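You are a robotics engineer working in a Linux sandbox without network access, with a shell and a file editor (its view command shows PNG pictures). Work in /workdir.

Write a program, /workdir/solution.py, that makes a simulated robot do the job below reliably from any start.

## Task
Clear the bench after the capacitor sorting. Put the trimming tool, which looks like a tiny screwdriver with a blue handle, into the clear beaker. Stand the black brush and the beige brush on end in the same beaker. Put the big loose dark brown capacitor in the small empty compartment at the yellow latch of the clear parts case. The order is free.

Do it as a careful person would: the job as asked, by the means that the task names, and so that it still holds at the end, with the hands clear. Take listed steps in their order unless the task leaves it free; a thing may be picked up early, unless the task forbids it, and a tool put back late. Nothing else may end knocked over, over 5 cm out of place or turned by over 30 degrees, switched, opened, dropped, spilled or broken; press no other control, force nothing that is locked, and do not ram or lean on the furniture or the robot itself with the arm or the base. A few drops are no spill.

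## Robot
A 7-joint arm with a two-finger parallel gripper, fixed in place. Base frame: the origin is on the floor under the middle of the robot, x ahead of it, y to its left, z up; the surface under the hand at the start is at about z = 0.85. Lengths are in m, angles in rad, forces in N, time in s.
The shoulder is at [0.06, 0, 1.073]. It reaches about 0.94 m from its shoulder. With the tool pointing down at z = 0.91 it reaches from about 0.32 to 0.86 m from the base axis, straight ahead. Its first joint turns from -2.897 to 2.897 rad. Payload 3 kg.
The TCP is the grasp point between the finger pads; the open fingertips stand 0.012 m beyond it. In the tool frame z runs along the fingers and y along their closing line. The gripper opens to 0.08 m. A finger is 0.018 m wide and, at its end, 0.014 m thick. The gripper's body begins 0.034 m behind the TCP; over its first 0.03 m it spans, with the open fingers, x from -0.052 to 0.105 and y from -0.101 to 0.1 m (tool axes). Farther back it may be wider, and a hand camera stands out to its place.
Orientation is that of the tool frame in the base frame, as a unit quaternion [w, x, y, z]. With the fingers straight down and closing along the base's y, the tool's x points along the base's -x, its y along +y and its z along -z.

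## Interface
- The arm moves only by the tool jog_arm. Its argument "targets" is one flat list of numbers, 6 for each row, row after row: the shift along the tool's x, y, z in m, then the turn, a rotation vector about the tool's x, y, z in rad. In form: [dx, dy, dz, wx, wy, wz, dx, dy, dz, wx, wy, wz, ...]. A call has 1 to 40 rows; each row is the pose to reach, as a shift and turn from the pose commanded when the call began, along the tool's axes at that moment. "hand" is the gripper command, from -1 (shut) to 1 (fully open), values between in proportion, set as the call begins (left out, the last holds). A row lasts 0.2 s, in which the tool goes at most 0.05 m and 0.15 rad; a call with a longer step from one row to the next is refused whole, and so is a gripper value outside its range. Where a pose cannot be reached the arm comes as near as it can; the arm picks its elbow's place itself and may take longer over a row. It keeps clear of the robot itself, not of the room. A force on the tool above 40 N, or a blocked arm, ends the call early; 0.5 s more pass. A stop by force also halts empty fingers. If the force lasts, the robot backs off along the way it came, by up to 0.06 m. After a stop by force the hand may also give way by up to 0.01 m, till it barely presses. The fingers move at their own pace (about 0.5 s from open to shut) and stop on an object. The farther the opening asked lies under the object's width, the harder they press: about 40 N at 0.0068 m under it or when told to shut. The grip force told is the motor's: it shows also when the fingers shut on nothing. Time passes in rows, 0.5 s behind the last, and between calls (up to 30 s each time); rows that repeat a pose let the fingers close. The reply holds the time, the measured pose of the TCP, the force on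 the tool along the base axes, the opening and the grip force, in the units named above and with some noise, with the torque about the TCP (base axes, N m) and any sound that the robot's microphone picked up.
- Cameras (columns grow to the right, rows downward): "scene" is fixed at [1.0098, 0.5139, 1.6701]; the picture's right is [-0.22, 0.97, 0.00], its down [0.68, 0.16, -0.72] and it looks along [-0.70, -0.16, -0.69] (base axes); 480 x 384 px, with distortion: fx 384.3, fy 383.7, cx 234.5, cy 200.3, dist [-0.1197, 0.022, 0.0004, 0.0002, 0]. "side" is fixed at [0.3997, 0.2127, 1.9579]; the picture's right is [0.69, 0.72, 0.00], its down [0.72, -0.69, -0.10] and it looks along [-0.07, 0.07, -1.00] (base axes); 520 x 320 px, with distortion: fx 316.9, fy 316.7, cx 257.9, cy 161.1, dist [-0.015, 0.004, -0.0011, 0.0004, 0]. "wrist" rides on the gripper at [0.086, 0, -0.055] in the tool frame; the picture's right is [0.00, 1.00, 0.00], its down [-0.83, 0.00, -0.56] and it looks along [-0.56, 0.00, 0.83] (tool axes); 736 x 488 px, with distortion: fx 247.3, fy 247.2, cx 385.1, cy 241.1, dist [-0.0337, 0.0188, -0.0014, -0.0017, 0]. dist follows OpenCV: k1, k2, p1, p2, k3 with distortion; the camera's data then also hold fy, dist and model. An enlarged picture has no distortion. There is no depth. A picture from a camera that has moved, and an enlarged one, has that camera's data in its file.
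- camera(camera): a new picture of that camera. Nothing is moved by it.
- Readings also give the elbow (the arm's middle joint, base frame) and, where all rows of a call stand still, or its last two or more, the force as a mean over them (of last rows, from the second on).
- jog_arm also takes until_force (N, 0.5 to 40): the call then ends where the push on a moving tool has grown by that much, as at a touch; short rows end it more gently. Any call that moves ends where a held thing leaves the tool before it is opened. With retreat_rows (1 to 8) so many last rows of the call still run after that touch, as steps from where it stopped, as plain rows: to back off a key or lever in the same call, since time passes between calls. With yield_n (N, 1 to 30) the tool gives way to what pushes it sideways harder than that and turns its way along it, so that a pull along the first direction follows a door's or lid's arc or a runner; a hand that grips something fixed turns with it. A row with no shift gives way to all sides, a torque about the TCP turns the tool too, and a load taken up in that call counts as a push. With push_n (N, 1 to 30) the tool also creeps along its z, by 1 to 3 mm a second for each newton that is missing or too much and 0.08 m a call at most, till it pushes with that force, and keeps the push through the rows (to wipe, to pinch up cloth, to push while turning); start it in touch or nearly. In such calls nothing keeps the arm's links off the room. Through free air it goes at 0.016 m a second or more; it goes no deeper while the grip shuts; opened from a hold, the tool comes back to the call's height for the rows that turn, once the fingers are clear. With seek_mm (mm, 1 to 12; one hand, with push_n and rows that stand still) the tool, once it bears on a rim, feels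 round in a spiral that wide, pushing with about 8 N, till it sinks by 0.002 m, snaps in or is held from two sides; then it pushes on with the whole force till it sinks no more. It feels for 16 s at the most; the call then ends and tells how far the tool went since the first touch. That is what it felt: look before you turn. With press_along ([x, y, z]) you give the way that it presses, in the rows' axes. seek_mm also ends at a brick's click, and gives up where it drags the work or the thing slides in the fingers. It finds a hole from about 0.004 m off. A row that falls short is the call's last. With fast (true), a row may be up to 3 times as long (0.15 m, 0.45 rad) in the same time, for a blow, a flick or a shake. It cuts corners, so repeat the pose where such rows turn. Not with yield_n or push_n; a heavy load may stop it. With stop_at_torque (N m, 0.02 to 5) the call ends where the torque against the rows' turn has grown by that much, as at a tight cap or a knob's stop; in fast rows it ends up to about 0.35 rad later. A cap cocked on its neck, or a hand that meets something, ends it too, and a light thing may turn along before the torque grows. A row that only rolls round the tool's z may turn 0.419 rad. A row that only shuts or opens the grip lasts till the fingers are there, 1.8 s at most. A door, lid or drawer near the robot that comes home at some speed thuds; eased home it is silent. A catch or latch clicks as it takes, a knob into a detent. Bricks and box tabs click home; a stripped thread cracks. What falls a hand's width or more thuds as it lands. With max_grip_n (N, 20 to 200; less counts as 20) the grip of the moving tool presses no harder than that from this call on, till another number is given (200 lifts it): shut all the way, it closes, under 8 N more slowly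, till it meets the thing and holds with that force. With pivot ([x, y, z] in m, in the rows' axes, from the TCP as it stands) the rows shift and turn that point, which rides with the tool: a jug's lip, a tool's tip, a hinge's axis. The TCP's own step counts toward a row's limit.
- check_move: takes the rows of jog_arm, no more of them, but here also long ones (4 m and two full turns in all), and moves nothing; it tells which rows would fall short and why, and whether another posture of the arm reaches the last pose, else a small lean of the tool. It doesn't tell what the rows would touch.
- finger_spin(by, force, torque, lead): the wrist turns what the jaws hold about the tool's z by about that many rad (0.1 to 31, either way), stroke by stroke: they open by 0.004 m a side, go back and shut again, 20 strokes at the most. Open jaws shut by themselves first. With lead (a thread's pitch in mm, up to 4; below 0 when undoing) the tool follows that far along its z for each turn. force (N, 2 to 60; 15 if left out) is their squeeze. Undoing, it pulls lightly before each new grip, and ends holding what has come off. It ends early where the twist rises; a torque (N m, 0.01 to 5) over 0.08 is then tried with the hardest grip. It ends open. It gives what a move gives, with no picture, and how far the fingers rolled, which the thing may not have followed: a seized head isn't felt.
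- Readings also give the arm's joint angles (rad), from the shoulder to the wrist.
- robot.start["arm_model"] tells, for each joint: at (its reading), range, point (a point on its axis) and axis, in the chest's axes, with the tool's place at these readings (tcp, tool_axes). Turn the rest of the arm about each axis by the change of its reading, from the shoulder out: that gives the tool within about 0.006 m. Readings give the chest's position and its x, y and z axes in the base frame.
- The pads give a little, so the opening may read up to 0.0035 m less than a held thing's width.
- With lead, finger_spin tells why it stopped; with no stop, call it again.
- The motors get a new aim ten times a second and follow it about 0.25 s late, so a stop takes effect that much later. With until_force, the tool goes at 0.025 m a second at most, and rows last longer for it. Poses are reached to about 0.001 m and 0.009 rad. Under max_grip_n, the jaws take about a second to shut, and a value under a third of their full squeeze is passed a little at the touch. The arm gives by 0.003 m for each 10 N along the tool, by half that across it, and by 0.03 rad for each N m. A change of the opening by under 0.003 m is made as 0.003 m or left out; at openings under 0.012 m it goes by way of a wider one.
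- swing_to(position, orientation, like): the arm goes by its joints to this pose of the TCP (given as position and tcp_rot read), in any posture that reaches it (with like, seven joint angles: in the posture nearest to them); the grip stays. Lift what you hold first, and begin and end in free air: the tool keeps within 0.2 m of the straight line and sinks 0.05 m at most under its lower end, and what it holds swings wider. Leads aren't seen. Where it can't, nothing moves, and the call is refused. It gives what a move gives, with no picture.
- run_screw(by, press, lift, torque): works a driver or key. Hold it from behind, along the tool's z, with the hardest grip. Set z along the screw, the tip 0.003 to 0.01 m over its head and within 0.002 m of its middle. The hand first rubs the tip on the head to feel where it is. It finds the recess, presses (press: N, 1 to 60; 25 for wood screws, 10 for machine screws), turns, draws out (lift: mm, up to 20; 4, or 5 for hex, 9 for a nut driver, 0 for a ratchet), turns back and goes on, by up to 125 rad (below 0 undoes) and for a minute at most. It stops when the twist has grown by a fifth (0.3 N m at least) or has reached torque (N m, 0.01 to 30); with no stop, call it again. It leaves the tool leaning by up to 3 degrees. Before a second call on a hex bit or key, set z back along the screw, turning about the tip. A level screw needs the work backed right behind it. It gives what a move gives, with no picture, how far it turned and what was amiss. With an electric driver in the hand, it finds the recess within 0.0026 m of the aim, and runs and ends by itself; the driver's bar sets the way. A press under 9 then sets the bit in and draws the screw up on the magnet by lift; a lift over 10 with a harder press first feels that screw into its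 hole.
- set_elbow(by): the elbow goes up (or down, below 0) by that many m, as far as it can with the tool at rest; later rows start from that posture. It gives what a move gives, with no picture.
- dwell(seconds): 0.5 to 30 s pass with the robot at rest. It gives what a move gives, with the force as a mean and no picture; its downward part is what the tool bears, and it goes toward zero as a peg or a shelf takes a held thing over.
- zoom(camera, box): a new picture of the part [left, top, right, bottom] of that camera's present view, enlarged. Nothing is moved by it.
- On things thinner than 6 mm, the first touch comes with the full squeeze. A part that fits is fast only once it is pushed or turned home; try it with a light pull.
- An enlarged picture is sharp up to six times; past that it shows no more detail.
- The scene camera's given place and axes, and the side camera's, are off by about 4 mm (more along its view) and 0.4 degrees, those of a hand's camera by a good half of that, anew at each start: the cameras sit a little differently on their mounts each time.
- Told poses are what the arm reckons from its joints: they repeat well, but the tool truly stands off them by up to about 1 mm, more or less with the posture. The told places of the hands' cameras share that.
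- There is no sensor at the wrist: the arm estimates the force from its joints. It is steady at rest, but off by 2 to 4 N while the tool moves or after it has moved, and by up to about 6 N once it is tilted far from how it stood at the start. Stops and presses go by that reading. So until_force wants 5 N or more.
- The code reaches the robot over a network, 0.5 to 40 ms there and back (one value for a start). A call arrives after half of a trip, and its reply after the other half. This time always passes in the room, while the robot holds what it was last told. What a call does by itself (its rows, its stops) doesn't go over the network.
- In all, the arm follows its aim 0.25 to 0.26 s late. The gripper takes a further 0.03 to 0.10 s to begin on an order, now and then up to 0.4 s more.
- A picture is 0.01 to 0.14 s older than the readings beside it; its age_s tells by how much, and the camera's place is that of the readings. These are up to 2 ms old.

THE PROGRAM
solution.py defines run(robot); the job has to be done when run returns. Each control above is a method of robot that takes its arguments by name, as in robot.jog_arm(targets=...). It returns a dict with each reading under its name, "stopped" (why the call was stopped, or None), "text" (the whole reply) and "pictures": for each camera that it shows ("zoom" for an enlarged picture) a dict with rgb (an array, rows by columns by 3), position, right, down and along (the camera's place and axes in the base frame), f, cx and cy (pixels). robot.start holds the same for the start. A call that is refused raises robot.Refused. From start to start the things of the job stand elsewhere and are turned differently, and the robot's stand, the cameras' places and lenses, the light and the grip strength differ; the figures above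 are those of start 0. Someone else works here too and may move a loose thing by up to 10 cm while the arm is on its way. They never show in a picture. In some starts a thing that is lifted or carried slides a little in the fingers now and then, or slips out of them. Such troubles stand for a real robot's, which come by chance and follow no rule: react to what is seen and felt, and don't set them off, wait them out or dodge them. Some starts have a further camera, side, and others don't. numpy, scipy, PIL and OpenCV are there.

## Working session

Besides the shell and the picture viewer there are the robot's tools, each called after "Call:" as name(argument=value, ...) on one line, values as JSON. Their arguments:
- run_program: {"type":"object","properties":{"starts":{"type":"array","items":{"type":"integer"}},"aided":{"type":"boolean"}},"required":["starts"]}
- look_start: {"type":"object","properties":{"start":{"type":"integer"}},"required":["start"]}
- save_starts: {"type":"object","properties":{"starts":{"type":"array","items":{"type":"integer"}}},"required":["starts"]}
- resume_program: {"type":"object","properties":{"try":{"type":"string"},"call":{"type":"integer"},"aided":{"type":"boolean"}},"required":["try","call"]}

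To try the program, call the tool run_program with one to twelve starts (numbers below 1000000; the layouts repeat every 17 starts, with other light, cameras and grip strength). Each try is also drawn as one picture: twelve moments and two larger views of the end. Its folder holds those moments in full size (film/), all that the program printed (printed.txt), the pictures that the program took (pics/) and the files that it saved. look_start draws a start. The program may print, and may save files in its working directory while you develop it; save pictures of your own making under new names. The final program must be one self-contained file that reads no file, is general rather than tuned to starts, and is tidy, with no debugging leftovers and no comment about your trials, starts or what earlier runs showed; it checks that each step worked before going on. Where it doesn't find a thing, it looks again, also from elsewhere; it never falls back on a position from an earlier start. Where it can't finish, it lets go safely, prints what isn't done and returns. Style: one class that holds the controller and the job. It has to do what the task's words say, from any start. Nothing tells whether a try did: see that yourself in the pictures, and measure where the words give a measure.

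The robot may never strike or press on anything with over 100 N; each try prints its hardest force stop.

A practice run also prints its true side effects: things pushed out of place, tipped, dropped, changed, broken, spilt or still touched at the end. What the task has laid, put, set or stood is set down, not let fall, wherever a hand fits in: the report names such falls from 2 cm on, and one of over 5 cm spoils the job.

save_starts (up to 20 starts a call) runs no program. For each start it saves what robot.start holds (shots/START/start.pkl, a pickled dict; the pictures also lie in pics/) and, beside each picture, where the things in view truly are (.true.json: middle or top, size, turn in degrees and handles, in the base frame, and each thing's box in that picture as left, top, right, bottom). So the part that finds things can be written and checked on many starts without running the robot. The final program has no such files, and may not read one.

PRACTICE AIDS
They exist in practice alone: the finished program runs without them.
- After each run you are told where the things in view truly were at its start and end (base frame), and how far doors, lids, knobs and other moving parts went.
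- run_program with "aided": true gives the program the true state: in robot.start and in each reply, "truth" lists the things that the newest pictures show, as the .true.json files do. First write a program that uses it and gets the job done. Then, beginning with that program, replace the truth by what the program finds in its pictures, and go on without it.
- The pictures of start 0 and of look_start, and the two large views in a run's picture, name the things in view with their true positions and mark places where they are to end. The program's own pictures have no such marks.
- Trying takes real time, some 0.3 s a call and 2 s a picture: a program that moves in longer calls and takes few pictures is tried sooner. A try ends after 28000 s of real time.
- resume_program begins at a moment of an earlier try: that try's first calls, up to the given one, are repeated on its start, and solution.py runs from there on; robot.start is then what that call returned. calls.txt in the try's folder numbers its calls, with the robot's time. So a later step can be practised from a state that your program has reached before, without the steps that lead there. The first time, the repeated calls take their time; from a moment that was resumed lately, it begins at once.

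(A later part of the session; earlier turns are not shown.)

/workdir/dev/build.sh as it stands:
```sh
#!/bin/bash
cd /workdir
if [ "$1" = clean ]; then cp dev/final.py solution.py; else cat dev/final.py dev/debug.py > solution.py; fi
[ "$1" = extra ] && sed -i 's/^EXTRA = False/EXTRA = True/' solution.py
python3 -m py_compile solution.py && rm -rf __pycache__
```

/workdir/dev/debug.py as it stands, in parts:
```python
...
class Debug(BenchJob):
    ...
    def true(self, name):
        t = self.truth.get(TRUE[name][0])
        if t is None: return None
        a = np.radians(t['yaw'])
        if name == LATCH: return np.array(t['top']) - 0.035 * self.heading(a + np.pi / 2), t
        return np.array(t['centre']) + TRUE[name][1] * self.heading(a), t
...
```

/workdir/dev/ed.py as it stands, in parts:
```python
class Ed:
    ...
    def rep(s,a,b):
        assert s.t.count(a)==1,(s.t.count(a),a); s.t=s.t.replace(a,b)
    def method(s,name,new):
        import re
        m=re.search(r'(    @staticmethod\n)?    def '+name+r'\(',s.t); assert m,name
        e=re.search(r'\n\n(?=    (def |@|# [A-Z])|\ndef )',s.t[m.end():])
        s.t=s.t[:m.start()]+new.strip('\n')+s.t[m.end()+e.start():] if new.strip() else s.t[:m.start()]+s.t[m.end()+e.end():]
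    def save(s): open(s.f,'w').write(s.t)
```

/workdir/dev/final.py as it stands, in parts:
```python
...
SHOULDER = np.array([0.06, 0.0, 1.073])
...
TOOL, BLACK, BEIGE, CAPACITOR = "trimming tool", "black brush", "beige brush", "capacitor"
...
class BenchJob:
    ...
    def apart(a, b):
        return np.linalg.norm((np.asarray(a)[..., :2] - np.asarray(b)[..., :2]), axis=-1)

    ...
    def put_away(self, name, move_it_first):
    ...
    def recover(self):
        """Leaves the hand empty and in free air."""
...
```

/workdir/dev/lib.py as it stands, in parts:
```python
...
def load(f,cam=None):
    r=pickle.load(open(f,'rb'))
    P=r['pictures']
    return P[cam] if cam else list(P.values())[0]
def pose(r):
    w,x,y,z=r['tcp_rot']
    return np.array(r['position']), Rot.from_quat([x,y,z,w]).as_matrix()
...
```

```bash
cd /workdir; sed -n 420,920p dev/final.py
```

```text
            tuft = mean("brown", half + np.linspace(0.012, 0.026, 5), inner[1:3]) - mean("brown", beyond + 0.027, inner[1:3])
            return score + 0.25 * (mean(colour, -ends, inner) - mean(colour, -beyond, inner) + tuft - 1)
        score += 0.25 * (mean(colour, np.r_[-ends, ends], inner) - mean(colour, np.r_[-beyond, beyond], inner))
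        if name == CAPACITOR:
            brown = self.ramp(mean("brown", body, np.linspace(0.002 - radius, radius - 0.002, 7)), 0, 0.15)
            score += (0.1 + 0.3 * self.ramp(distance[:, 0], 0.42, 0.3)) * (brown - 1)
            around = [mean(colour, side * (half + np.array([0.011, 0.015])), inner) for side in (1, -1)]
            around += [mean(colour, body, side * (radius + np.array([0.006, 0.01]))) for side in (1, -1)]
            score -= 0.35 * np.max(around, 0)
        return score

    def find(self, view, name, around, half):
        """Poses at which the picture shows a thing near a place, the best first."""
        finder = {BEAKER: self.find_rim, LATCH: self.find_latch}.get(name)
        found = finder(view, around, half) if finder else self.find_lying(view, name, around, half)
        return sorted(found, key=lambda pose: -pose["fit"])

    def find_lying(self, view, name, around, half):
        z = BENCH + THINGS[name]["rest"]

        def score(x, step=0.003):
            return self.likeness(view, name, np.c_[x[:, :2], np.full(len(x), z)], self.heading(x[:, 2]), step)

        cells = self.grid(around, half, 0.004, z)
        filled = self.sample(view, THINGS[name]["colour"], cells) * self.sample(view, "seen", cells)
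        cells = cells[(filled > 0.5) & (cv2.blur(filled, (13, 13)) < 0.55) & (self.apart(cells, SHOULDER) < 0.85)]
        if not len(cells):
            return []
        angles = np.arange(0, 2 * np.pi, 0.13) if name in (BLACK, BEIGE) else np.arange(0, np.pi, 0.2)
        scores = np.array([score(np.c_[cells[:, :2], np.full(len(cells), angle)], 0.015) for angle in angles])
        best = scores.max(0)
        found = []
        while len(found) < 6 and best.max() > 0.15:
            k = best.argmax()
            x, fit = self.climb(score, [*cells[k, :2], angles[scores[:, k].argmax()]], [0.003, 0.003, 0.08])
            turned = x + [0, 0, np.pi] + np.arange(-0.03, 0.03, 0.002)[:, None] * self.heading(x[2])
            both_ways = [dict(centre=np.r_[x[:2], z], along=self.heading(x[2]), fit=fit)
                         for x, fit in ((x, fit), self.climb(score, turned[score(turned).argmax()], [0.002, 0.002, 0.04]))]
            if name == TOOL:
                min(both_ways, key=lambda pose: self.blade(view, pose["centre"], pose["along"]))["fit"] -= 0.1
            found += both_ways
            best[self.apart(cells, cells[k]) < 0.04] = 0
        return found

    def blade(self, view, centre, along):
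        """Strength of a thin line leaving the tool's handle this way."""
        points = centre + np.linspace(0.028, 0.056, 30)[:, None, None] * along + np.linspace(-0.006, 0.006, 25)[:, None] * np.cross(UP, along)
        profile = np.median(self.sample(view, "shade", points), 0)
        return np.abs(profile[8:-8] - (profile[3:-13] + profile[13:-3]) / 2).max()

    def find_rim(self, view, around, half):
        ring = self.heading(np.arange(0, 2 * np.pi, np.pi / 24))

        def score(x):
            centre = np.c_[x, np.full(len(x), RIM_Z)][:, None]
            on, inside, outside = (self.sample(view, "line", centre + ring * (RIM_RADIUS + d)) for d in (0, -0.004, 0.005))
            seen = self.sample(view, "seen", centre + ring * RIM_RADIUS)
            return ((on - (inside + outside) / 2) * seen).mean(1) / np.maximum(seen.mean(1), 0.75)

        cells = self.grid(around, half + 0.04, 0.0015, RIM_Z)
        off_rim = np.abs(self.apart(self.grid([0, 0], 0.042, 0.0015, 0.0), [0, 0]) - RIM_RADIUS)
        on, beside = (np.exp(-((off_rim - d) / 0.001) ** 2) for d in (0, 0.0045))
        response = cv2.filter2D(self.sample(view, "line", cells) * self.sample(view, "seen", cells), -1, on / on.sum() - beside / beside.sum())
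        x, fit = self.climb(score, cells.reshape(-1, 3)[response.argmax(), :2], [0.001, 0.001])
        return [dict(centre=np.r_[x, RIM_Z], fit=fit)]

    def find_latch(self, view, around, half):
        """The middle of the latch's inner edge, and the way into the case."""
        span, depth, lip = np.linspace(-0.029, 0.029, 12), np.linspace(-0.012, -0.002, 4), np.array([0.0005, 0.0015, 0.003])

        def score(x):
            centre, inward = np.c_[x[:, :2], np.full(len(x), LATCH_Z)], self.heading(x[:, 2])

            def mean(lengths, widths):
                return self.patch(view, "yellow", centre, inward, np.cross(UP, inward), lengths, widths)

            ends = mean(depth, np.r_[lip - 0.0318, 0.0318 - lip]) - mean(depth, np.r_[-lip - 0.0318, 0.0318 + lip])
            return (ends + mean(-lip, span) - mean(lip, span) + mean(depth - 0.004, span) - mean([-0.04, 0.01], span)) / 3

        cells = self.grid(around, half + 0.04, 0.002, LATCH_Z)
        mask = self.sample(view, "yellow", cells) * self.sample(view, "seen", cells) > 0.5
        count, labels, stats, _ = cv2.connectedComponentsWithStats(mask.astype(np.uint8))
        found = []
        for k in range(1, count):
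            if 150 < stats[k, cv2.CC_STAT_AREA] < 900:
                points = cells[labels == k][:, :2]
                middle = points.mean(0)
                inward = np.linalg.eigh(np.cov(points.T))[1][:, 0]
                inward = inward * np.sign(inward @ (middle - SHOULDER[:2]))
                x, fit = self.climb(score, [*(middle + 0.011 * inward), np.arctan2(inward[1], inward[0])], [0.003, 0.003, 0.1])
                found.append(dict(centre=np.r_[x[:2], LATCH_Z], along=self.heading(x[2]), fit=fit))
        return found

    def find_standing(self, views, name):
        """The pose at which several pictures show a rod with its foot on the beaker's floor."""
        shape = THINGS[name]
        floor = np.r_[self.known[BEAKER]["centre"][:2], BEAKER_FLOOR + 0.002]
        foot_to_middle = shape["tip"] if shape["down"] > 0 else shape["half"]

        def poses(x):
            upward = np.c_[x[:, 2:], np.sqrt(np.maximum(1 - (x[:, 2:] ** 2).sum(1), 0.01))]
            return floor + x[:, :2] @ np.eye(2, 3) + upward * foot_to_middle, -shape["down"] * upward

        def score(x, step=0.006):
            outside = np.maximum(np.linalg.norm(x[:, :2], axis=1) - 0.033, 0)
            return np.mean([self.likeness(view, name, *poses(x), step, "warm" if name == BEIGE else None) for view in views], 0) - 30 * outside

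        feet, tops = self.heading(self.rng.uniform(0, 2 * np.pi, (2, 16000)))[..., :2] * 0.03 * self.rng.uniform(0, 1, (2, 16000, 1)) ** 0.4
        rise = 0.05 if name == TOOL else 0.092
        trials = np.c_[feet, (tops - feet) / np.hypot(rise, self.apart(tops, feet))[:, None]]
        starts = trials[np.argsort(-score(trials, 0.02))[:4]]
        x, fit = max((self.climb(score, start, [0.004, 0.004, 0.05, 0.05]) for start in starts), key=lambda result: result[1])
        centre, along = poses(x[None])
        return dict(centre=centre[0], along=along[0], fit=fit)

    def find_held(self, view):
        """The held rod's pose in the tool frame, from the outline of the face that it turns to the camera."""
        name, centre, along = (self.held[key] for key in ("name", "centre", "along"))
        shape = THINGS[name]
        half, grip, angle = shape["half"], -centre @ along, np.arctan2(along[2], along[0])
        sides = np.array([(s, y, 0.004) for s in np.linspace(0.004 - half, half - 0.004, 24)
                          for y in (shape["radius"] - 0.0001, 0.0001 - shape["radius"])])
        ends = [(-half, 0.003, 0.004), (half, 0.003, 0.004), (shape["tip"], *np.minimum(shape["tip_radius"] * np.array([0.5, 1]), [0.003, 0.004]))]
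        ends = np.array([(s, y, h) for s, width, h in ends for y in np.linspace(-width, width, 4)])
        bounds = np.array([0.018, 0.018, 0.35, 0.001, 0.015])

        def poses(x):
            way = np.c_[np.cos(angle + x[:, 2]), x[:, 4], np.sin(angle + x[:, 2])]
            return centre + grip * (along - way) + x[:, [0, 3, 1]], way

        def score(x):
            middle, way = poses(x)
            across = np.broadcast_to([0.0, 1.0, 0.0], way.shape)
            axes = np.stack([way, across, np.cross(across, way) * np.sign(along[0])], 1)
            along_sides, at_ends = (self.sample(view, layer, view["tcp"] + (middle[:, None] + points @ axes) @ view["axes"].T, cv2.INTER_CUBIC).mean(1)
                                    for layer, points in (("sides", sides), ("ends", ends)))
            return 0.7 * along_sides + 0.3 * at_ends - 0.035 * np.linalg.norm((x / bounds)[:, :3], axis=1)

        best = optimize.differential_evolution(
            lambda x: -score(x.T), np.c_[-bounds, bounds], strategy="rand1bin", popsize=40, maxiter=70, tol=0, mutation=(0.3, 0.8),
            recombination=0.9, seed=0, polish=False, x0=np.zeros(5), updating="deferred", vectorized=True)
        middle, way = poses(best.x[None] * [1, 1, 1, 0, 0])
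        return dict(centre=middle[0], along=way[0], fit=-best.fun)

    # Looking for things

    def look_from(self, pose):
        self.travel(pose, None if self.held else 0.08)
        return self.look()

    def behind(self, eye, yaw, tilt):
        """The hand's pose that puts the camera at a point."""
        return np.r_[eye - self.frame(yaw, tilt) @ CAMERA, yaw, tilt]

    def look_at(self, place, height):
        """Looks down on a place from straight above, as far as the arm reaches."""
        angle = self.azimuth(place)
        eye = np.r_[(SHOULDER + np.clip(self.apart(place, SHOULDER), 0.25, 0.78) * self.heading(angle))[:2], BENCH + height]
        poses = [self.behind(eye, angle + np.pi + turn, 0.35) for turn in np.arange(-1.4, 3.0, 0.7)]
        return self.look_from(min(poses, key=lambda pose: self.strain(pose) + 0.1 * abs(pose[3] - self.yaw)))

    def survey(self, names, radius, height, shift=0.0):
        """Looks over all the bench within reach; returns for each name the likely poses, the best first."""
        angles = np.arange(1.7 - shift, -0.7, -0.55)
        if self.azimuth(self.now["position"]) < angles.mean():
            angles = angles[::-1]
        views = [self.look_from(self.behind(np.r_[(SHOULDER + radius * self.heading(a))[:2], BENCH + height], a + np.pi, 0.2)) for a in angles]
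        if not self.mount.any():
            self.calibrate(views)
        leads = {name: [] for name in names}
        for view, angle in zip(views, angles):
            self.chart(view)
            for name in names:
                leads[name] += self.find(view, name, SHOULDER + (radius + 0.12) * self.heading(angle), 0.42)
        top = self.bench_cells[cv2.erode(self.bench_top(), self.disc(7)) > 0]
        for name, poses in leads.items():
            leads[name] = []
            for pose in sorted(poses, key=lambda pose: -pose["fit"]):
                distinct = all(self.apart(pose["centre"], other["centre"]) > 0.04 for other in leads[name])
                if pose["fit"] > 0.6 * SURE[name] and distinct and (self.apart(top, pose["centre"]) < 0.004).any():
                    leads[name].append(pose)
        return leads

    def note(self, name, pose):
        if name == BEAKER and BEAKER in self.known:
            for rod in set(self.stowed) - {CAPACITOR}:
                self.stowed[rod]["centre"] += pose["centre"] - self.known[BEAKER]["centre"]
        self.known[name] = pose

    def spot(self, view, name, around, half):
        """Notes where the picture surely shows a thing; False if it does not."""
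        found = self.find(view, name, around, half)
        if found and found[0]["fit"] > SURE[name]:
            self.note(name, found[0])
            return True
        return False

    def confirm(self, view, name):
        """A thing's pose in the picture if it still is where it was noted, else None."""
        noted = self.known[name]
        for pose in self.find(view, name, noted["centre"], 0.02):
            in_line = name == BEAKER or pose["along"] @ noted["along"] > 0.98
            if pose["fit"] > 0.65 * SURE[name] and self.apart(pose["centre"], noted["centre"]) < 0.007 and in_line:
                return pose
        return None

    def locate(self, name):
        """Finds a thing from close by, searching the bench if need be; returns the picture that shows it."""
        def places():
            if name in self.known:
                yield self.known[name]["centre"]
            for sweep in ((0.4, 0.42, 0.27), (0.55, 0.32, 0.0)):
                yield from (pose["centre"] for pose in self.survey([name], *sweep)[name][:3])

        for place in places():
            for _ in range(3):
                view = self.look_at(place, 0.3 if name == BEAKER else 0.25)
                if not self.held:
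                    self.chart(view)
                if not self.spot(view, name, place, 0.2):
                    break
                if self.apart(self.known[name]["centre"], place) < 0.05:
                    return view
                place = self.known[name]["centre"]
        self.known.pop(name, None)
        raise RuntimeError(f"the {name} is nowhere to be seen")

    def inspect_beaker(self):
        """Looks into the beaker from above and from two sides, and notes which rods stand in it and how."""
        for _ in range(3):
            views = [self.locate(BEAKER)]
            middle = self.known[BEAKER]["centre"]
            neutral = self.azimuth(middle) + np.pi
            turns = sorted((0.4, 2.0) if self.yaw - neutral > 0 else (-1.2, 0.4), key=lambda turn: abs(neutral + turn - self.yaw))
            views += [self.look_from(np.r_[middle[:2], RIM_Z + 0.11, neutral + turn, -0.35]) for turn in turns]
            if self.confirm(views[-1], BEAKER):
                break
        for name in (TOOL, BLACK, BEIGE):
            pose = self.find_standing(views, name)
            expected, seen_before = name in self.stowed, self.stowed.get(name, {}).get("fit")
            if pose["fit"] > (0.1 if seen_before else 0.25 if expected else 0.4):
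                self.stowed[name] = pose
                self.known.pop(name, None)
            else:
                self.stowed.pop(name, None)

    def compartment(self):
        return np.r_[(self.known[LATCH]["centre"] + 0.035 * self.known[LATCH]["along"])[:2], CASE_FLOOR]

    def inspect_case(self):
        """Looks into the compartment and notes whether the capacitor lies in it."""
        view = self.look_at(self.compartment(), 0.22)
        if not self.spot(view, LATCH, self.known[LATCH]["centre"], 0.05):
            view = self.locate(LATCH)
        centre, inward = self.compartment() + 0.012 * UP, self.known[LATCH]["along"]
        across, lattice = np.cross(UP, inward), np.linspace(-0.028, 0.028, 40)
        brown = self.patch(view, "brown", centre[None], inward[None], across[None], lattice, lattice * 0.83)[0]
        if brown > 0.015:
            self.stowed[CAPACITOR] = dict(centre=centre, along=across, fit=brown)
            self.known.pop(CAPACITOR, None)
        else:
            self.stowed.pop(CAPACITOR, None)

    # Handling

    def grasp_pose(self, pose, grip, yaw, tilt):
        """The hand's pose with its pads' lowest corner beside the thing, just clear of the bench."""
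        corner = 0.012 * np.sin(tilt) - 0.009 * np.cos(tilt) * np.sign(tilt)
        point = pose["centre"] + grip * pose["along"] - corner * self.heading(yaw)
        return np.r_[point[:2], BENCH + 0.012 * np.cos(tilt) + 0.009 * abs(np.sin(tilt)) + 0.0015, yaw, tilt]

    def grasps(self, name, pose, ground, final):
        """The grasps that the surroundings leave room for, the best first: to put a thing away, or else to move it."""
        shape = THINGS[name]
        if not final:
            grips = (0.0,) if name == CAPACITOR else shape["half"] * np.array([0, 0.4, -0.4, 0.85, -0.85])
            ways, tilts, skews = (1, -1), (0.0, 0.4, -0.4, 0.7), (0.0, 0.3, -0.3, 0.6, -0.6)
        elif name == CAPACITOR:
            grips, ways, tilts, skews = (0.0,), (1, -1), (0.0,), (0.0,)
        else:
            grips, ways, tilts, skews = shape["grips"], (shape["down"],), (0.7, 0.56, 0.42), (0.0,)
        found = []
        for grip, way, tilt, skew, play in itertools.product(grips, ways, tilts, skews, (0.02, 0.01)):
            for yaw in self.yaws(pose["centre"], way * (pose["along"] + np.tan(skew) * np.cross(UP, pose["along"]))):
                goal = self.grasp_pose(pose, grip, yaw, tilt)
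                cost = self.strain(goal) + 2 * abs(tilt - tilts[0]) + 6 * abs(skew) + 50 * (0.02 - play) + 30 * abs(grip - grips[0])
                found.append(dict(goal=goal, grip=grip, width=2 * shape["radius"] + play + 0.025 * abs(skew), cost=cost))
        for grasp in sorted(found, key=lambda grasp: grasp["cost"]):
            goal = grasp["goal"]
            if (grasp["cost"] < 2 or not final) and self.lowest(ground, goal, self.hand_points(grasp["width"]) @ self.frame(*goal[3:]).T)[0] < goal[2]:
                yield grasp

    def choose_grasp(self, name, final):
        for margin in (0.006, 0.002):
            for grasp in itertools.islice(self.grasps(name, self.known[name], self.relief(margin, name), final), 12):
                if self.reaches(grasp["goal"]):
                    return grasp
        return None

    def pick(self, name, to_move_it):
        """Takes a thing up; returns whether the grasp is one to put it away with."""
        view = self.locate(name)
        if BEAKER in self.known and not self.confirm(view, BEAKER):
            self.spot(view, BEAKER, self.known[BEAKER]["centre"], 0.12)
        grasp = None if to_move_it else self.choose_grasp(name, True)
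        final = grasp is not None
        grasp = grasp or self.choose_grasp(name, False)
        if grasp is None:
            raise RuntimeError("there is no room for the fingers")
        self.travel(grasp["goal"] + 0.06 * RISE, grasp["width"])
        planned, pose = self.known[name], self.confirm(self.look(), name)
        if pose is None:
            raise RuntimeError("it is no longer under the hand")
        turn = np.cross(planned["along"], pose["along"])[2]
        goal = self.grasp_pose(pose, grasp["grip"], grasp["goal"][3] + turn, grasp["goal"][4])
        self.move(np.r_[goal[:2], self.here()[2], goal[3:]])
        if self.sink(goal) > 0.004:
            raise RuntimeError("the hand met something on its way down")
        self.grip(0)
        if not -0.006 < self.now["width"] - 2 * THINGS[name]["radius"] < 0.003:
            raise RuntimeError("the fingers did not close on it")
        position, axes = self.tool()
        pinched, along = np.array([pose["centre"] + grasp["grip"] * pose["along"] - position, pose["along"]]) @ axes * [1, 0, 1]
        along /= np.linalg.norm(along)
        self.held = dict(name=name, origin=goal, centre=pinched - grasp["grip"] * along, along=along)
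        del self.known[name]
        self.move(self.here() + 0.03 * RISE, step=0.01)
        return final

    def has_slid(self, view):
        """Whether the held rod sits otherwise in the fingers than noted; if so, notes how."""
        if self.held["name"] == CAPACITOR:
            return False
        shape, pose = THINGS[self.held["name"]], self.find_held(view)
        if pose["fit"] < 0.6:
            raise RuntimeError("it sits askew in the fingers")
        shifts = pose["centre"] - self.held["centre"] + np.outer([-shape["half"], shape["tip"]], pose["along"] - self.held["along"])
        if np.linalg.norm(shifts, axis=1).max() < 0.007:
            return False
        self.held.update(pose)
        return True

    def let_go(self, play):
        self.end_hold()
        self.grip(self.now["width"] + play)

    def set_down(self, goal):
        self.sink(goal)
        self.let_go(0.016)
        self.move(self.here() + 0.05 * RISE, step=0.01)

    def free_places(self):
        """Poses that lay the held thing on a free part of the bench, each with the grasp that takes it from there."""
        name, along = self.held["name"], self.held["along"]
        ground = self.relief(0.015)
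        tilt = float(np.clip(np.arctan(along[2] / along[0]), -0.4, 0.7))
        room = cv2.distanceTransform(self.bench_top() & (self.bareness > 0.5), cv2.DIST_L2, 3)[::8, ::8]
        cells = self.bench_cells[::8, ::8]
        costs = self.apart(cells, self.here()) + np.abs(self.apart(cells, SHOULDER) - 0.5) - 0.012 * np.minimum(room, 20) + 9 * (room < 8)
        points = self.load_points(self.now["width"] + 0.02)
        for place, turn in itertools.product(cells.reshape(-1, 3)[np.argsort(costs.ravel())[:60]], (1.3, -1.0, 0.6, 1.9)):
            pose = dict(centre=place, along=self.heading(self.azimuth(place) + np.pi + turn) * THINGS[name].get("down", 1))
            grasp = next(self.grasps(name, pose, ground, True), None)
            for yaw in self.yaws(place, pose["along"] * np.sign(along[0])):
                axes = self.frame(yaw, tilt)
                goal = np.r_[(place - axes @ self.held["centre"])[:2], BENCH - (points @ axes[2]).min() + 0.0005, yaw, tilt]
                if grasp and grasp["cost"] < 0.7 and self.lowest(ground, goal, points @ axes.T)[0] < goal[2]:
                    yield goal, grasp["goal"]

    def lay_down(self):
        """Lays the held thing where it is easy to take again, or else where it came from."""
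        places = (goal for goal, grasp in itertools.islice(self.free_places(), 16) if self.reaches(goal) and self.reaches(grasp))
        goal = next(places, self.held["origin"])
        self.travel(goal + 0.02 * RISE)
        self.set_down(goal)

    def placements(self, middle, floor, attitudes, play):
        """For each yaw and tilt, the pose near a middle that gets the held thing lowest; the best first."""
        ground = self.relief(0.002)
        points = self.load_points(self.now["width"] + play)
        thing = self.thing_points(self.held["name"], self.held)
        offsets = self.grid([0, 0], 0.022, 0.002, 0.0)
        found = []
        for yaw, tilt in attitudes:
            axes = self.frame(yaw, tilt)
            places = middle + offsets.reshape(-1, 3)
            heights = self.lowest(ground, places, points @ axes.T).reshape(offsets.shape[:2]) + 0.002
            gaps = np.minimum(heights + (thing @ axes[2]).min() - floor, 0.06)
            costs = gaps + ndimage.gaussian_filter(gaps, 1.5, mode="constant", cval=0.06)
            k = costs.argmin()
            goal = np.r_[places[k, :2], heights.flat[k], yaw, tilt]
            found.append(dict(goal=goal, gap=gaps.flat[k], cost=costs.flat[k] + 0.01 * self.strain(goal)))
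        return sorted(found, key=lambda placement: placement["cost"])

    def choose_placement(self, play):
        if self.held["name"] == CAPACITOR:
            middle, floor = self.compartment(), CASE_FLOOR
            along_wall = np.cross(UP, self.known[LATCH]["along"])
            attitudes = [(yaw, tilt) for way in (1, -1) for yaw in self.yaws(middle, way * along_wall) for tilt in (-0.3, -0.15, 0.15, 0.3)]
        else:
            middle, floor = self.known[BEAKER]["centre"], BEAKER_FLOOR
            down = THINGS[self.held["name"]]["down"] * self.held["along"]
            upright = np.arctan2(down[2], down[0]) - np.pi / 2
            attitudes = [(self.azimuth(middle) + np.pi + turn, upright + lean) for turn in np.arange(*WRIST_RANGE, 0.3) for lean in (0.17, 0.3)]
        for placement in self.placements(middle, floor, attitudes, play)[:14]:
            if placement["gap"] < 0.045 and self.reaches(placement["goal"]):
                return placement["goal"]
        raise RuntimeError("the hand finds no way in")

    def stow(self):
        """Lowers the held thing into its place and lets go of it there."""
        name = self.held["name"]
        mark = PLACES[name]
        play, height = (0.007, 0.11) if mark == BEAKER else (0.005, 0.06)
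        touches = 0
        for _ in range(TRIES):
            goal = self.choose_placement(play)
            above = goal + height * RISE
            view = self.look_from(np.r_[above[:4], max(above[4], -0.6)])
            slid = self.has_slid(view)
            if not self.confirm(view, mark):
                self.locate(mark)
            elif not slid:
                if above[4] < -0.6:
                    self.travel(above)
                if self.sink(goal) < 0.008:
                    self.let_go(play)
                    self.stowed[name] = self.known[name]
                    away = np.r_[-0.025 * self.frame(*goal[3:])[:, 2] + 0.015 * UP, 0, 0] if mark == BEAKER else 0.03 * RISE
                    self.move(self.here() + away, step=0.006)
                    self.move(self.here() + 0.05 * RISE, step=0.012, hand=-0.3)
                    return
                self.move(above, step=0.01)
                self.locate(mark)
                touches += 1
                if touches == 2:
                    break
        raise RuntimeError("it does not go in")

    def put_away(self, name, move_it_first):
        if PLACES[name] not in self.known:
            self.locate(PLACES[name])
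        if not self.pick(name, move_it_first):
            self.lay_down()
            if not self.pick(name, False):
                raise RuntimeError("it cannot be taken the right way")
        self.stow()

    def inspect(self, name):
        if PLACES[name] in self.known:
            self.inspect_case() if name == CAPACITOR else self.inspect_beaker()

    def back_off(self):
        if self.now["width"] < 0.03:
            self.grip(self.now["width"] + 0.008)
        self.move(self.here() + max(BENCH + 0.15 - self.now["position"][2], 0.0) * RISE, step=0.012)

    def attempt(self, step, *arguments):
        """Runs a step; tells what went wrong, if anything, and returns whether it worked."""
        try:
            step(*arguments)
        except (RuntimeError, self.robot.Refused) as trouble:
            print(f"{step.__name__.replace('_', ' ').capitalize()} {' '.join(filter(THINGS.__contains__, map(str, arguments)))}: {trouble}")
            return False
        return True

    def recover(self):
        """Leaves the hand empty and in free air."""
        for _ in range(2):
            if self.held:
                self.attempt(self.lay_down)
        if self.held:
            self.attempt(self.set_down, self.here() + (BENCH - self.now["position"][2]) * RISE)
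        self.attempt(self.back_off)

    def get_bearings(self):
        self.known = {name: poses[0] for name, poses in self.survey(list(SURE), 0.42, 0.42).items() if poses}
        for mark in (LATCH, BEAKER):
            self.attempt(self.locate, mark)

    def run(self):
        self.attempt(self.get_bearings)
        tries = dict.fromkeys(THINGS, 0)
        while waiting := [name for name in THINGS if name not in self.stowed and tries[name] < TRIES]:
            name = min(waiting, key=lambda name: tries[name] // 3)
            tries[name] += 1
            if not self.attempt(self.put_away, name, tries[name] % 3 == 0):
                self.recover()
            self.attempt(self.inspect, name)
        missing = [name for name in THINGS if name not in self.stowed]
        print("Not put away: " + ", ".join(missing) if missing else "The bench is cleared.")


def run(robot):
    BenchJob(robot).run()
```

```bash
cd /workdir; cat dev/debug.py; cat dev/ed.py; cat dev/sum.sh; cat dev/show.py; ls runs | tail -30
```

```text
import pickle, traceback, time, sys
TRUE = {TOOL: ('trimming tool', -0.018), BLACK: ('board brush', -0.0135), BEIGE: ('flux brush', -0.0135),
        CAPACITOR: ('4700 microfarad radial capacitor', -0.0035), BEAKER: ('lab beaker', 0.002), LATCH: ('empty latch compartment', 0)}
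EXTRA = False

class Spy:
    def __init__(self, robot, job): self.r, self.j, self.start, self.Refused, self.n = robot, job, robot.start, robot.Refused, 0
    def __getattr__(self, name):
        def call(**kw):
            self.n += 1
            r = getattr(self.r, name)(**kw)
            if name == 'check_move' and 'would fall short' in r: self.j.log('   short:', str(r['would fall short'])[:200])
            if name == 'camera' or name == 'zoom':
                self.j.truth = {t['name']: t for t in r.get('truth', [])}
                pic = list(r['pictures'].values())[0]
                self.j.data.append(dict(n=self.n, tag=sys._getframe(3).f_code.co_name, pic={k: v for k, v in pic.items() if k != 'rgb'},
                    now={k: v for k, v in self.j.now.items() if k not in ('pictures', 'truth', 'text')}, truth=self.j.truth,
                    state=pickle.dumps(dict(held=self.j.held, known=self.j.known, stowed=self.j.stowed, mount=self.j.mount))))
            elif r.get('stopped'): self.j.log('   STOP', name, r['stopped'][:160], r.get('position'), r.get('force'), r.get('width'))
            if name == 'jog_arm' and r.get('sound'): self.j.log('   SOUND', r.get('sound'))
            return r
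        return call

class Debug(BenchJob):
    def __init__(self, robot):
        self.file = open('log.txt', 'w'); self.data = []; self.truth = {}
        super().__init__(Spy(robot, self))
    def log(self, *a):
        np.set_printoptions(legacy="1.25")
        a = [np.round(x, 3).tolist() if isinstance(x, (np.ndarray, float, np.floating)) else x for x in a]
        print(f"{self.robot.n:3d} {self.now['time_s']:5.0f}", *a, file=self.file, flush=True)
    def true(self, name):
        t = self.truth.get(TRUE[name][0])
        if t is None: return None
        a = np.radians(t['yaw'])
        if name == LATCH: return np.array(t['top']) - 0.035 * self.heading(a + np.pi / 2), t
        return np.array(t['centre']) + TRUE[name][1] * self.heading(a), t
    def inhand(self):
        r = self.true(self.held['name'])
        if r:
            p, R = self.tool(); h = self.held; off = TRUE[h['name']][1]
            c = h['centre'] - off * h['along']; al = R @ h['along']
            self.log('   inhand err mm', np.round(((np.array(r[1]['centre']) - p) @ R - c) * 1000, 1), 'true tilt', r[1]['tilt'], 'yaw', r[1]['yaw'], 'est', int(round(np.degrees(np.arcsin(abs(al[2]))))), int(round(np.degrees(np.arctan2(al[1], al[0])))), 'w', self.now['width'], 'z', p[2])
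    def look(self):
        v = super().look()
        if self.held: self.inhand()
        return v
    def move(self, *a, **k):
        r = super().move(*a, **k)
        if self.held and EXTRA:
            self.robot.camera(camera='wrist'); self.inhand()
        return r
    def spot(self, view, name, around, half):
        old = self.known.get(name)
        ok = super().spot(view, name, around, half)
        r = self.true(name); k = self.known.get(name)
        if ok: self.log(' spot', name, round(k['fit'], 2), 'err', np.round((k['centre'] - r[0])[:2] * 1000, 1) if r else None, 'moved', int(self.apart(old['centre'], k['centre']) * 1000) if old else None)
        elif half > 0.15: self.log(' NOSPOT', name, [round(f['fit'], 2) for f in self.find(view, name, around, half)], 'around', np.asarray(around), 'true', r and (r[1].get('centre'), r[1].get('tilt')))
        return ok
    def confirm(self, view, name):
        k = super().confirm(view, name); r = self.true(name)
        if k: self.log(' confirm', name, round(k['fit'], 2), 'err', np.round((k['centre'] - r[0])[:2] * 1000, 1) if r else None)
        elif name != BEAKER or self.apart(view['eye'], self.known[name]['centre']) < 0.13: self.log(' NOCONFIRM', name, [round(f['fit'], 2) for f in self.find(view, name, self.known[name]['centre'], 0.02)], self.known[name]['centre'], 'true', r and r[0])
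        return k
    def find_standing(self, views, n):
        p = super().find_standing(views, n); t = self.true(n)
        there = t and self.apart(t[1]['centre'], self.known[BEAKER]['centre']) < 0.04
        self.log(' standing' if there else ' absent', n, round(p['fit'], 2), *(['err', np.round((p['centre'] - TRUE[n][1] * p['along'] - t[1]['centre']) * 1000), 'lean', int(np.degrees(np.arccos(abs(p['along'][2])))), 'true tilt', t[1]['tilt']] if there else []))
        return p
    def survey(self, *a, **k):
        r = super().survey(*a, **k)
        self.log('survey', {n: [round(p['fit'], 2) for p in v[:3]] for n, v in r.items()}, self.mount * 1000)
        return r
    def choose_grasp(self, name, *a, **k):
        g = super().choose_grasp(name, *a, **k)
        self.log('GRASP', name, a, g and (np.round(g['goal'], 3).tolist(), g['grip'], g['width'], round(g['cost'], 2)))
        return g
    def placements(self, *a, **k):
        r = super().placements(*a, **k)
        self.log(' place', [(round(p['goal'][3], 2), round(p['goal'][4], 2), round(p['gap'] * 1000, 1), round(p['cost'] * 1000)) for p in r[:4]], np.round((r[0]['goal'][:3] - a[0]) * 1000) if r else None)
        return r
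    def sink(self, goal, *a, **k):
        r = super().sink(goal, *a, **k)
        self.log(' sink', goal, 'short', round(r * 1000, 1), 'q', np.round(self.now['joint angles'], 1), 'F', self.now['force'])
        return r
    def grip(self, width):
        super().grip(width); self.log(' grip', self.now['width'], self.now['grasp_force'], self.now['force'])
    def lay_down(self, *a, **k):
        self.log('LAY DOWN'); return super().lay_down(*a, **k)
    def attempt(self, step, *a):
        def wrapped(*b):
            try: step(*b)
            except Exception as t:
                self.log('TROUBLE', step.__name__, repr(t)[:300], self.here(), np.round(self.now['joint angles'], 1)); raise
        wrapped.__name__ = step.__name__
        return super().attempt(wrapped, *a)
    def find_held(self, view):
        p = super().find_held(view); h = self.held; sh = THINGS[h['name']]
        self.log(' gauge', round(p['fit'], 2), np.round(1000 * (p['centre'] - h['centre'] + np.outer([-sh['half'], sh['tip']], p['along'] - h['along']))[:, [0, 2]], 1))
        return p
    def has_slid(self, view):
        r = super().has_slid(view)
        if r: self.log('SLID'); self.inhand()
        return r
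    def inspect_case(self):
        super().inspect_case(); t = self.true(CAPACITOR)
        self.log(' case', self.stowed.get(CAPACITOR, {}).get('fit'), 'true', t and np.round(1000 * (np.array(t[1]['centre']) - self.compartment())))

def run(robot):
    job = Debug(robot); t = time.process_time()
    try: job.run()
    except Exception:
        job.log(traceback.format_exc()); print(traceback.format_exc()[-600:])
    job.log('END cpu', time.process_time() - t)
    pickle.dump(dict(data=job.data, bareness=job.bareness), open('data.pkl', 'wb'))
class Ed:
    def __init__(s,f='/workdir/dev/final.py'): s.f=f; s.t=open(f).read()
    def rep(s,a,b):
        assert s.t.count(a)==1,(s.t.count(a),a); s.t=s.t.replace(a,b)
    def method(s,name,new):
        import re
        m=re.search(r'(    @staticmethod\n)?    def '+name+r'\(',s.t); assert m,name
        e=re.search(r'\n\n(?=    (def |@|# [A-Z])|\ndef )',s.t[m.end():])
        s.t=s.t[:m.start()]+new.strip('\n')+s.t[m.end()+e.start():] if new.strip() else s.t[:m.start()]+s.t[m.end()+e.end():]
    def save(s): open(s.f,'w').write(s.t)
#!/bin/bash
cd /workdir
for d in runs/$1*; do echo "== $d $(tail -1 $d/printed.txt | cut -c1-80)"; grep -E "TROUBLE|SLID|LAY|NOSPOT [^b]|NOSPOT b[el][ia][gc]|NOCONFIRM|STOP.*(limit|left|block)|SOUND|moved [0-9][0-9]|Traceback|short [0-9][0-9]|short [4-9]" $d/log.txt | cut -c1-${2:-200}; done
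import sys; sys.path.insert(0,'/workdir/dev')
from lib import *
cols,sc=int(sys.argv[1]),float(sys.argv[2]); L=[]
for a in sys.argv[3:]:
    r,ns=a.split(':'); D={e['n']:e for e in rundata(r)['data']}
    for n in ns.split(','):
        im=cv2.resize(rgb(D[int(n)]),None,fx=sc,fy=sc,interpolation=cv2.INTER_AREA); cv2.putText(im,r+':'+n,(4,14),0,0.5,(255,255,0),1); L.append(im)
save('/tmp/a.png',tile(L,cols))
007_start28
007_start29
007_start30
007_start31
007_start32
007_start33
007_start34
007_start35
008_start28
008_start29
008_start32
008_start33
009_start36
009_start37
009_start38
009_start39
009_start40
009_start41
009_start42
009_start43
009_start44
009_start45
009_start46
009_start47
010_start37
010_start39
010_start40
010_start42
010_start44
010_start47
```

```bash
cd /workdir; for n in "trimming tool" "black brush" "beige brush"; do echo "$n"; grep -h " absent $n" runs/0{08,09,10}*/log.txt | awk '{print $6}' | sort -n | tail -5 | tr '\n' ' '; echo; grep -h " standing $n" runs/0{08,09,10}*/log.txt | awk '{print $6}' | sort -n | head -14 | tr '\n' ' '; echo; done; ls shots | head -40 | tr '\n' ' '; cat dev/lib.py | head -50
```

```text
trimming tool
0.0 0.0 
0.08 0.08 0.08 0.08 0.08 0.09 0.12 0.13 0.13 0.14 0.17 0.17 0.17 0.18 
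black brush
-0.09 -0.08 -0.07 -0.06 -0.05 
0.24 0.34 0.35 0.35 0.39 0.39 0.42 0.43 0.43 0.43 0.44 0.44 0.44 0.44 
beige brush
0.01 0.01 0.03 0.03 0.06 
0.01 0.03 0.03 0.03 0.03 0.03 0.04 0.07 0.07 0.08 0.34 0.35 0.35 0.38 
0 1 10 11 12 13 14 15 16 2 3 4 5 6 7 8 9 import pickle, numpy as np, cv2
from scipy.spatial.transform import Rotation as Rot
def load(f,cam=None):
    r=pickle.load(open(f,'rb'))
    P=r['pictures']
    return P[cam] if cam else list(P.values())[0]
def pose(r):
    w,x,y,z=r['tcp_rot']
    return np.array(r['position']), Rot.from_quat([x,y,z,w]).as_matrix()
def proj(c,P):
    v=np.asarray(P,float)-c['position']; a=v@c['along']
    x=(v@c['right'])/a; y=(v@c['down'])/a
    if 'dist' in c:
        k1,k2,p1,p2,k3=c['dist']; r2=x*x+y*y; g=1+r2*(k1+r2*(k2+r2*k3))
        x,y=x*g+2*p1*x*y+p2*(r2+2*x*x), y*g+p1*(r2+2*y*y)+2*p2*x*y
    return np.stack([c['cx']+c['f']*x,c['cy']+c.get('fy',c['f'])*y],-1)
def plane(c,o,u,v,hu,hv,res):
    a=np.arange(-hu,hu,res); b=np.arange(-hv,hv,res)
    P=np.array(o)+a[None,:,None]*np.array(u)+b[:,None,None]*np.array(v)
    q=proj(c,P).astype(np.float32)
    return cv2.remap(c['rgb'],q[...,0],q[...,1],cv2.INTER_LINEAR)
def grid(im,hu,hv,res,step=0.01):
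    im=im.copy(); o=im.copy()
    for t in np.arange(-0.2,0.2001,step):
        col=(255,0,0) if abs(t)<1e-6 else (0,255,0)
        cv2.line(o,(int(round((t+hu)/res)),0),(int(round((t+hu)/res)),9999),col,1)
        cv2.line(o,(0,int(round((t+hv)/res))),(9999,int(round((t+hv)/res))),col,1)
    return cv2.addWeighted(im,0.75,o,0.25,0)
def tile(L,cols):
    H=max(i.shape[0] for i in L); W=max(i.shape[1] for i in L); M=[]
    for i in L:
        if i.ndim==2: i=np.dstack([i]*3)
        c=np.zeros((H,W,3),np.uint8); c[:i.shape[0],:i.shape[1]]=i; M.append(c)
    while len(M)%cols: M.append(np.zeros((H,W,3),np.uint8))
    return np.vstack([np.hstack(M[r:r+cols]) for r in range(0,len(M),cols)])
def save(f,im): cv2.imwrite(f,im[:,:,::-1] if im.ndim==3 else im)
import glob, os, types
def rundata(name):
    d=glob.glob(f'/workdir/runs/*{name}')[-1] if not os.path.isdir(name) else name
    d=sorted(glob.glob(f'/workdir/runs/*{name}'))[-1] if not os.path.isdir(name) else name
    A=pickle.load(open(d+'/data.pkl','rb'))
    files=sorted((f for f in glob.glob(d+'/pics/*.png') if not os.path.basename(f).startswith('000')),key=lambda f:int(os.path.basename(f).split('_')[0]))
    assert len(files)==len(A['data']),(len(files),len(A['data']))
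    for e,f in zip(A['data'],files): e['file']=f
    return A
def rgb(e): return cv2.imread(e['file'])[:,:,::-1].copy()
def job(e,F):
    J=F.BenchJob(types.SimpleNamespace(start=e['now']))
    for k,v in pickle.loads(e['state']).items(): setattr(J,k,v)
    return J
```

```bash
cd /workdir; grep -E "standing|absent|TROUBLE|survey" runs/010_start39/log.txt | cut -c1-170 | head -40; cat runs/010_start39/printed.txt
```

```text
 10    12 survey {'trimming tool': [0.57, 0.43, 0.42], 'black brush': [0.86, 0.41, 0.41], 'beige brush': [0.77], 'capacitor': [0.76, 0.57, 0.52], 'beaker': [0.86, 0.27], 
 64    94  standing trimming tool 0.47 err [-2.0, 3.0, 2.0] lean 7 true tilt 77
 64    94  absent black brush -0.06
 64    94  absent beige brush -0.22
 90   138  standing trimming tool 0.14 err [-4.0, 5.0, 2.0] lean 7 true tilt 77
 90   138  standing black brush 0.68 err [1.0, -0.0, -1.0] lean 18 true tilt 70
 90   138  absent beige brush 0.01
116   181  standing trimming tool 0.08 err [14.0, 7.0, -5.0] lean 33 true tilt 77
116   181  standing black brush 0.43 err [0.0, 1.0, -0.0] lean 17 true tilt 70
116   181  standing beige brush 0.53 err [1.0, 2.0, -2.0] lean 26 true tilt 69
124   192 survey {'trimming tool': [0.53]} [-3.388, -0.624, 2.98]
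136   211 survey {'trimming tool': [0.47, 0.45, 0.37]} [-3.388, -0.624, 2.98]
142   226 TROUBLE put_away RuntimeError('the trimming tool is nowhere to be seen') [0.784, 0.199, 1.057, 5.443, 0.342] [-0.1, 0.7, 0.6, 1.3, -0.7, 1.3, -1.7]
149   236  standing trimming tool 0.09 err [-2.0, 10.0, 1.0] lean 13 true tilt 77
149   236  standing black brush 0.47 err [0.0, 1.0, -0.0] lean 17 true tilt 70
149   236  standing beige brush 0.51 err [1.0, 2.0, -2.0] lean 26 true tilt 69
157   247 survey {'trimming tool': [0.6, 0.37]} [-3.388, -0.624, 2.98]
171   272 survey {'trimming tool': [0.46, 0.41]} [-3.388, -0.624, 2.98]
175   285 TROUBLE put_away RuntimeError('the trimming tool is nowhere to be seen') [0.785, 0.191, 1.056, 5.429, 0.346] [-0.1, 0.7, 0.7, 1.3, -0.8, 1.3, -1.6]
182   296  standing trimming tool 0.08 err [-2.0, 10.0, 0.0] lean 16 true tilt 77
182   296  standing black brush 0.46 err [0.0, 1.0, -0.0] lean 17 true tilt 70
182   296  standing beige brush 0.51 err [2.0, 2.0, -2.0] lean 26 true tilt 69
211   338 survey {'trimming tool': [0.47, 0.38]} [-3.388, -0.624, 2.98]
225   363 survey {'trimming tool': [0.47, 0.46, 0.41]} [-3.388, -0.624, 2.98]
231   377 TROUBLE put_away RuntimeError('the trimming tool is nowhere to be seen') [0.782, 0.205, 1.06, 5.442, 0.353] [0.1, 0.6, 0.4, 1.3, -0.6, 1.2, -1.7]
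238   388  standing trimming tool 0.08 err [-3.0, 11.0, 1.0] lean 12 true tilt 77
238   388  standing black brush 0.46 err [0.0, 1.0, 0.0] lean 17 true tilt 70
238   388  standing beige brush 0.53 err [1.0, 2.0, -2.0] lean 26 true tilt 69
246   398 survey {'trimming tool': [0.56, 0.47, 0.38]} [-3.388, -0.624, 2.98]
262   422 survey {'trimming tool': [0.46, 0.4]} [-3.388, -0.624, 2.98]
266   433 TROUBLE put_away RuntimeError('the trimming tool is nowhere to be seen') [0.786, 0.189, 1.055, 5.425, 0.339] [-0.0, 0.6, 0.5, 1.3, -0.7, 1.2, -1.7]
274   444  standing trimming tool 0.08 err [-4.0, 11.0, 1.0] lean 11 true tilt 77
274   444  standing black brush 0.45 err [0.0, 1.0, -0.0] lean 17 true tilt 70
274   444  standing beige brush 0.5 err [1.0, 1.0, -2.0] lean 26 true tilt 69
282   455 survey {'trimming tool': [0.48, 0.43, 0.35]} [-3.388, -0.624, 2.98]
298   480 survey {'trimming tool': [0.47, 0.45, 0.38]} [-3.388, -0.624, 2.98]
304   494 TROUBLE put_away RuntimeError('the trimming tool is nowhere to be seen') [0.787, 0.191, 1.056, 5.43, 0.342] [-0.1, 0.7, 0.6, 1.3, -0.7, 1.2, -1.7]
312   505  standing trimming tool 0.08 err [-1.0, 7.0, 1.0] lean 12 true tilt 77
312   505  standing black brush 0.46 err [0.0, 0.0, -0.0] lean 18 true tilt 70
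312   505  standing beige brush 0.5 err [1.0, 2.0, -2.0] lean 26 true tilt 69
Put away trimming tool: the trimming tool is nowhere to be seen
Put away trimming tool: the trimming tool is nowhere to be seen
Put away trimming tool: the trimming tool is nowhere to be seen
Put away trimming tool: the trimming tool is nowhere to be seen
Put away trimming tool: the trimming tool is nowhere to be seen
Not put away: trimming tool
```

```bash
cd /workdir; cp dev/final.py dev/v3.py; cat > /tmp/e.py <<'E'
import sys; sys.path.insert(0,'/workdir/dev')
from ed import Ed
e=Ed()
e.rep('''            expected, seen_before = name in self.stowed, self.stowed.get(name, {}).get("fit")
            if pose["fit"] > (0.1 if seen_before else 0.25 if expected else 0.4):
                self.stowed[name] = pose
                self.known.pop(name, None)
            else:
                self.stowed.pop(name, None)
''','''            on_bench = name in self.known and name not in self.stowed
            covered = name == TOOL and self.stowed.get(name, {}).get("fit")
            if pose["fit"] > (0.4 if on_bench else 0.18):
                self.stowed[name] = pose
                self.known.pop(name, None)
            elif not covered:
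                self.stowed.pop(name, None)
''')
e.rep('''        """Looks into the beaker from above and from two sides, and notes which rods stand in it and how."""
''','''        """Looks into the beaker from above and from two sides, and notes which rods stand in it and how.

        The tool lies wholly under the rim, so once seen there it counts even if the brushes cover it.
        """
''')
e.rep('(self.apart(cells, SHOULDER) < 0.85)','(self.apart(cells, SHOULDER) < 0.8)')
e.method('attempt','''
    def attempt(self, step, *arguments):
        """Runs a step; tells what went wrong, if anything, and returns whether it worked."""
        try:
            step(*arguments)
        except (RuntimeError, self.robot.Refused) as trouble:
            print(f"Trouble in {step.__name__}{arguments[:1] if step != self.set_down else ''}: {trouble}")
            return False
        return True
''')
e.save()
E
python3 - <<'E'
import json,glob,numpy as np
R={}
for f in glob.glob('/workdir/shots/*/pics/*scene*.true.json'):
    d=json.load(open(f)); d=d if isinstance(d,list) else d.get('things',d)
    for t in d:
        c=t.get('centre') or t.get('top') or t.get('middle')
        if c: R.setdefault(t['name'],[]).append((np.hypot(c[0]-0.06,c[1]),np.arctan2(c[1],c[0]-0.06),t.get('size')))
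for k,v in R.items():
    if len(v)<40: print(k,len(v),'r',round(min(x[0] for x in v),2),round(max(x[0] for x in v),2),'az',round(min(x[1] for x in v),2),round(max(x[1] for x in v),2),v[0][2])
E
```

```text
trimming tool 17 r 0.35 0.67 az 0.43 1.73 [0.082, 0.013, 0.009]
lab beaker 17 r 0.33 0.54 az -0.46 1.02 [0.075, 0.071, 0.095]
board brush 17 r 0.4 0.6 az 0.32 1.49 [0.132, 0.014, 0.01]
flux brush 17 r 0.34 0.59 az -0.27 1.1 [0.132, 0.01, 0.01]
4700 microfarad radial capacitor 17 r 0.49 0.66 az 0.83 1.6 [0.04, 0.018, 0.018]
empty latch compartment 17 r 0.73 0.81 az 0.26 1.16 [0.059, 0.068]
stock sheet 1 r 0.72 0.72 az 0.59 0.59 None
680 microfarad radial capacitor 36 r 0.54 0.66 az 0.07 1.04 [0.042, 0.012, 0.012]
1000 microfarad axial capacitor 15 r 0.69 0.74 az 1.32 1.51 [0.03, 0.016, 0.015]
film capacitor 1 r 0.71 0.71 az 1.22 1.22 [0.026, 0.022, 0.008]
```

```bash
cd /workdir; python3 - <<'E'
s=open('/tmp/e.py').read()
s=s.replace('''print(f"Trouble in {step.__name__}{arguments[:1] if step != self.set_down else ''}: {trouble}")''','''print(f"Trouble: {trouble}.")''')
s=s.replace("e.save()",'''e.rep("""    def put_away(self, name, move_it_first):
""","""    def put_away(self, name, move_it_first):
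        print(f"Putting away the {name}.")
""")
e.rep("""                self.recover()
            self.attempt(self.inspect, name)
""","""                self.recover()
            if name not in self.known:
                tries[name] += 2
            self.attempt(self.inspect, name)
""")
e.save()''')
exec(s)
E
sed -n '/def run(self)/,$p' dev/final.py; dev/build.sh
```

```text
    def run(self):
        self.attempt(self.get_bearings)
        tries = dict.fromkeys(THINGS, 0)
        while waiting := [name for name in THINGS if name not in self.stowed and tries[name] < TRIES]:
            name = min(waiting, key=lambda name: tries[name] // 3)
            tries[name] += 1
            if not self.attempt(self.put_away, name, tries[name] % 3 == 0):
                self.recover()
            if name not in self.known:
                tries[name] += 2
            self.attempt(self.inspect, name)
        missing = [name for name in THINGS if name not in self.stowed]
        print("Not put away: " + ", ".join(missing) if missing else "The bench is cleared.")


def run(robot):
    BenchJob(robot).run()
```

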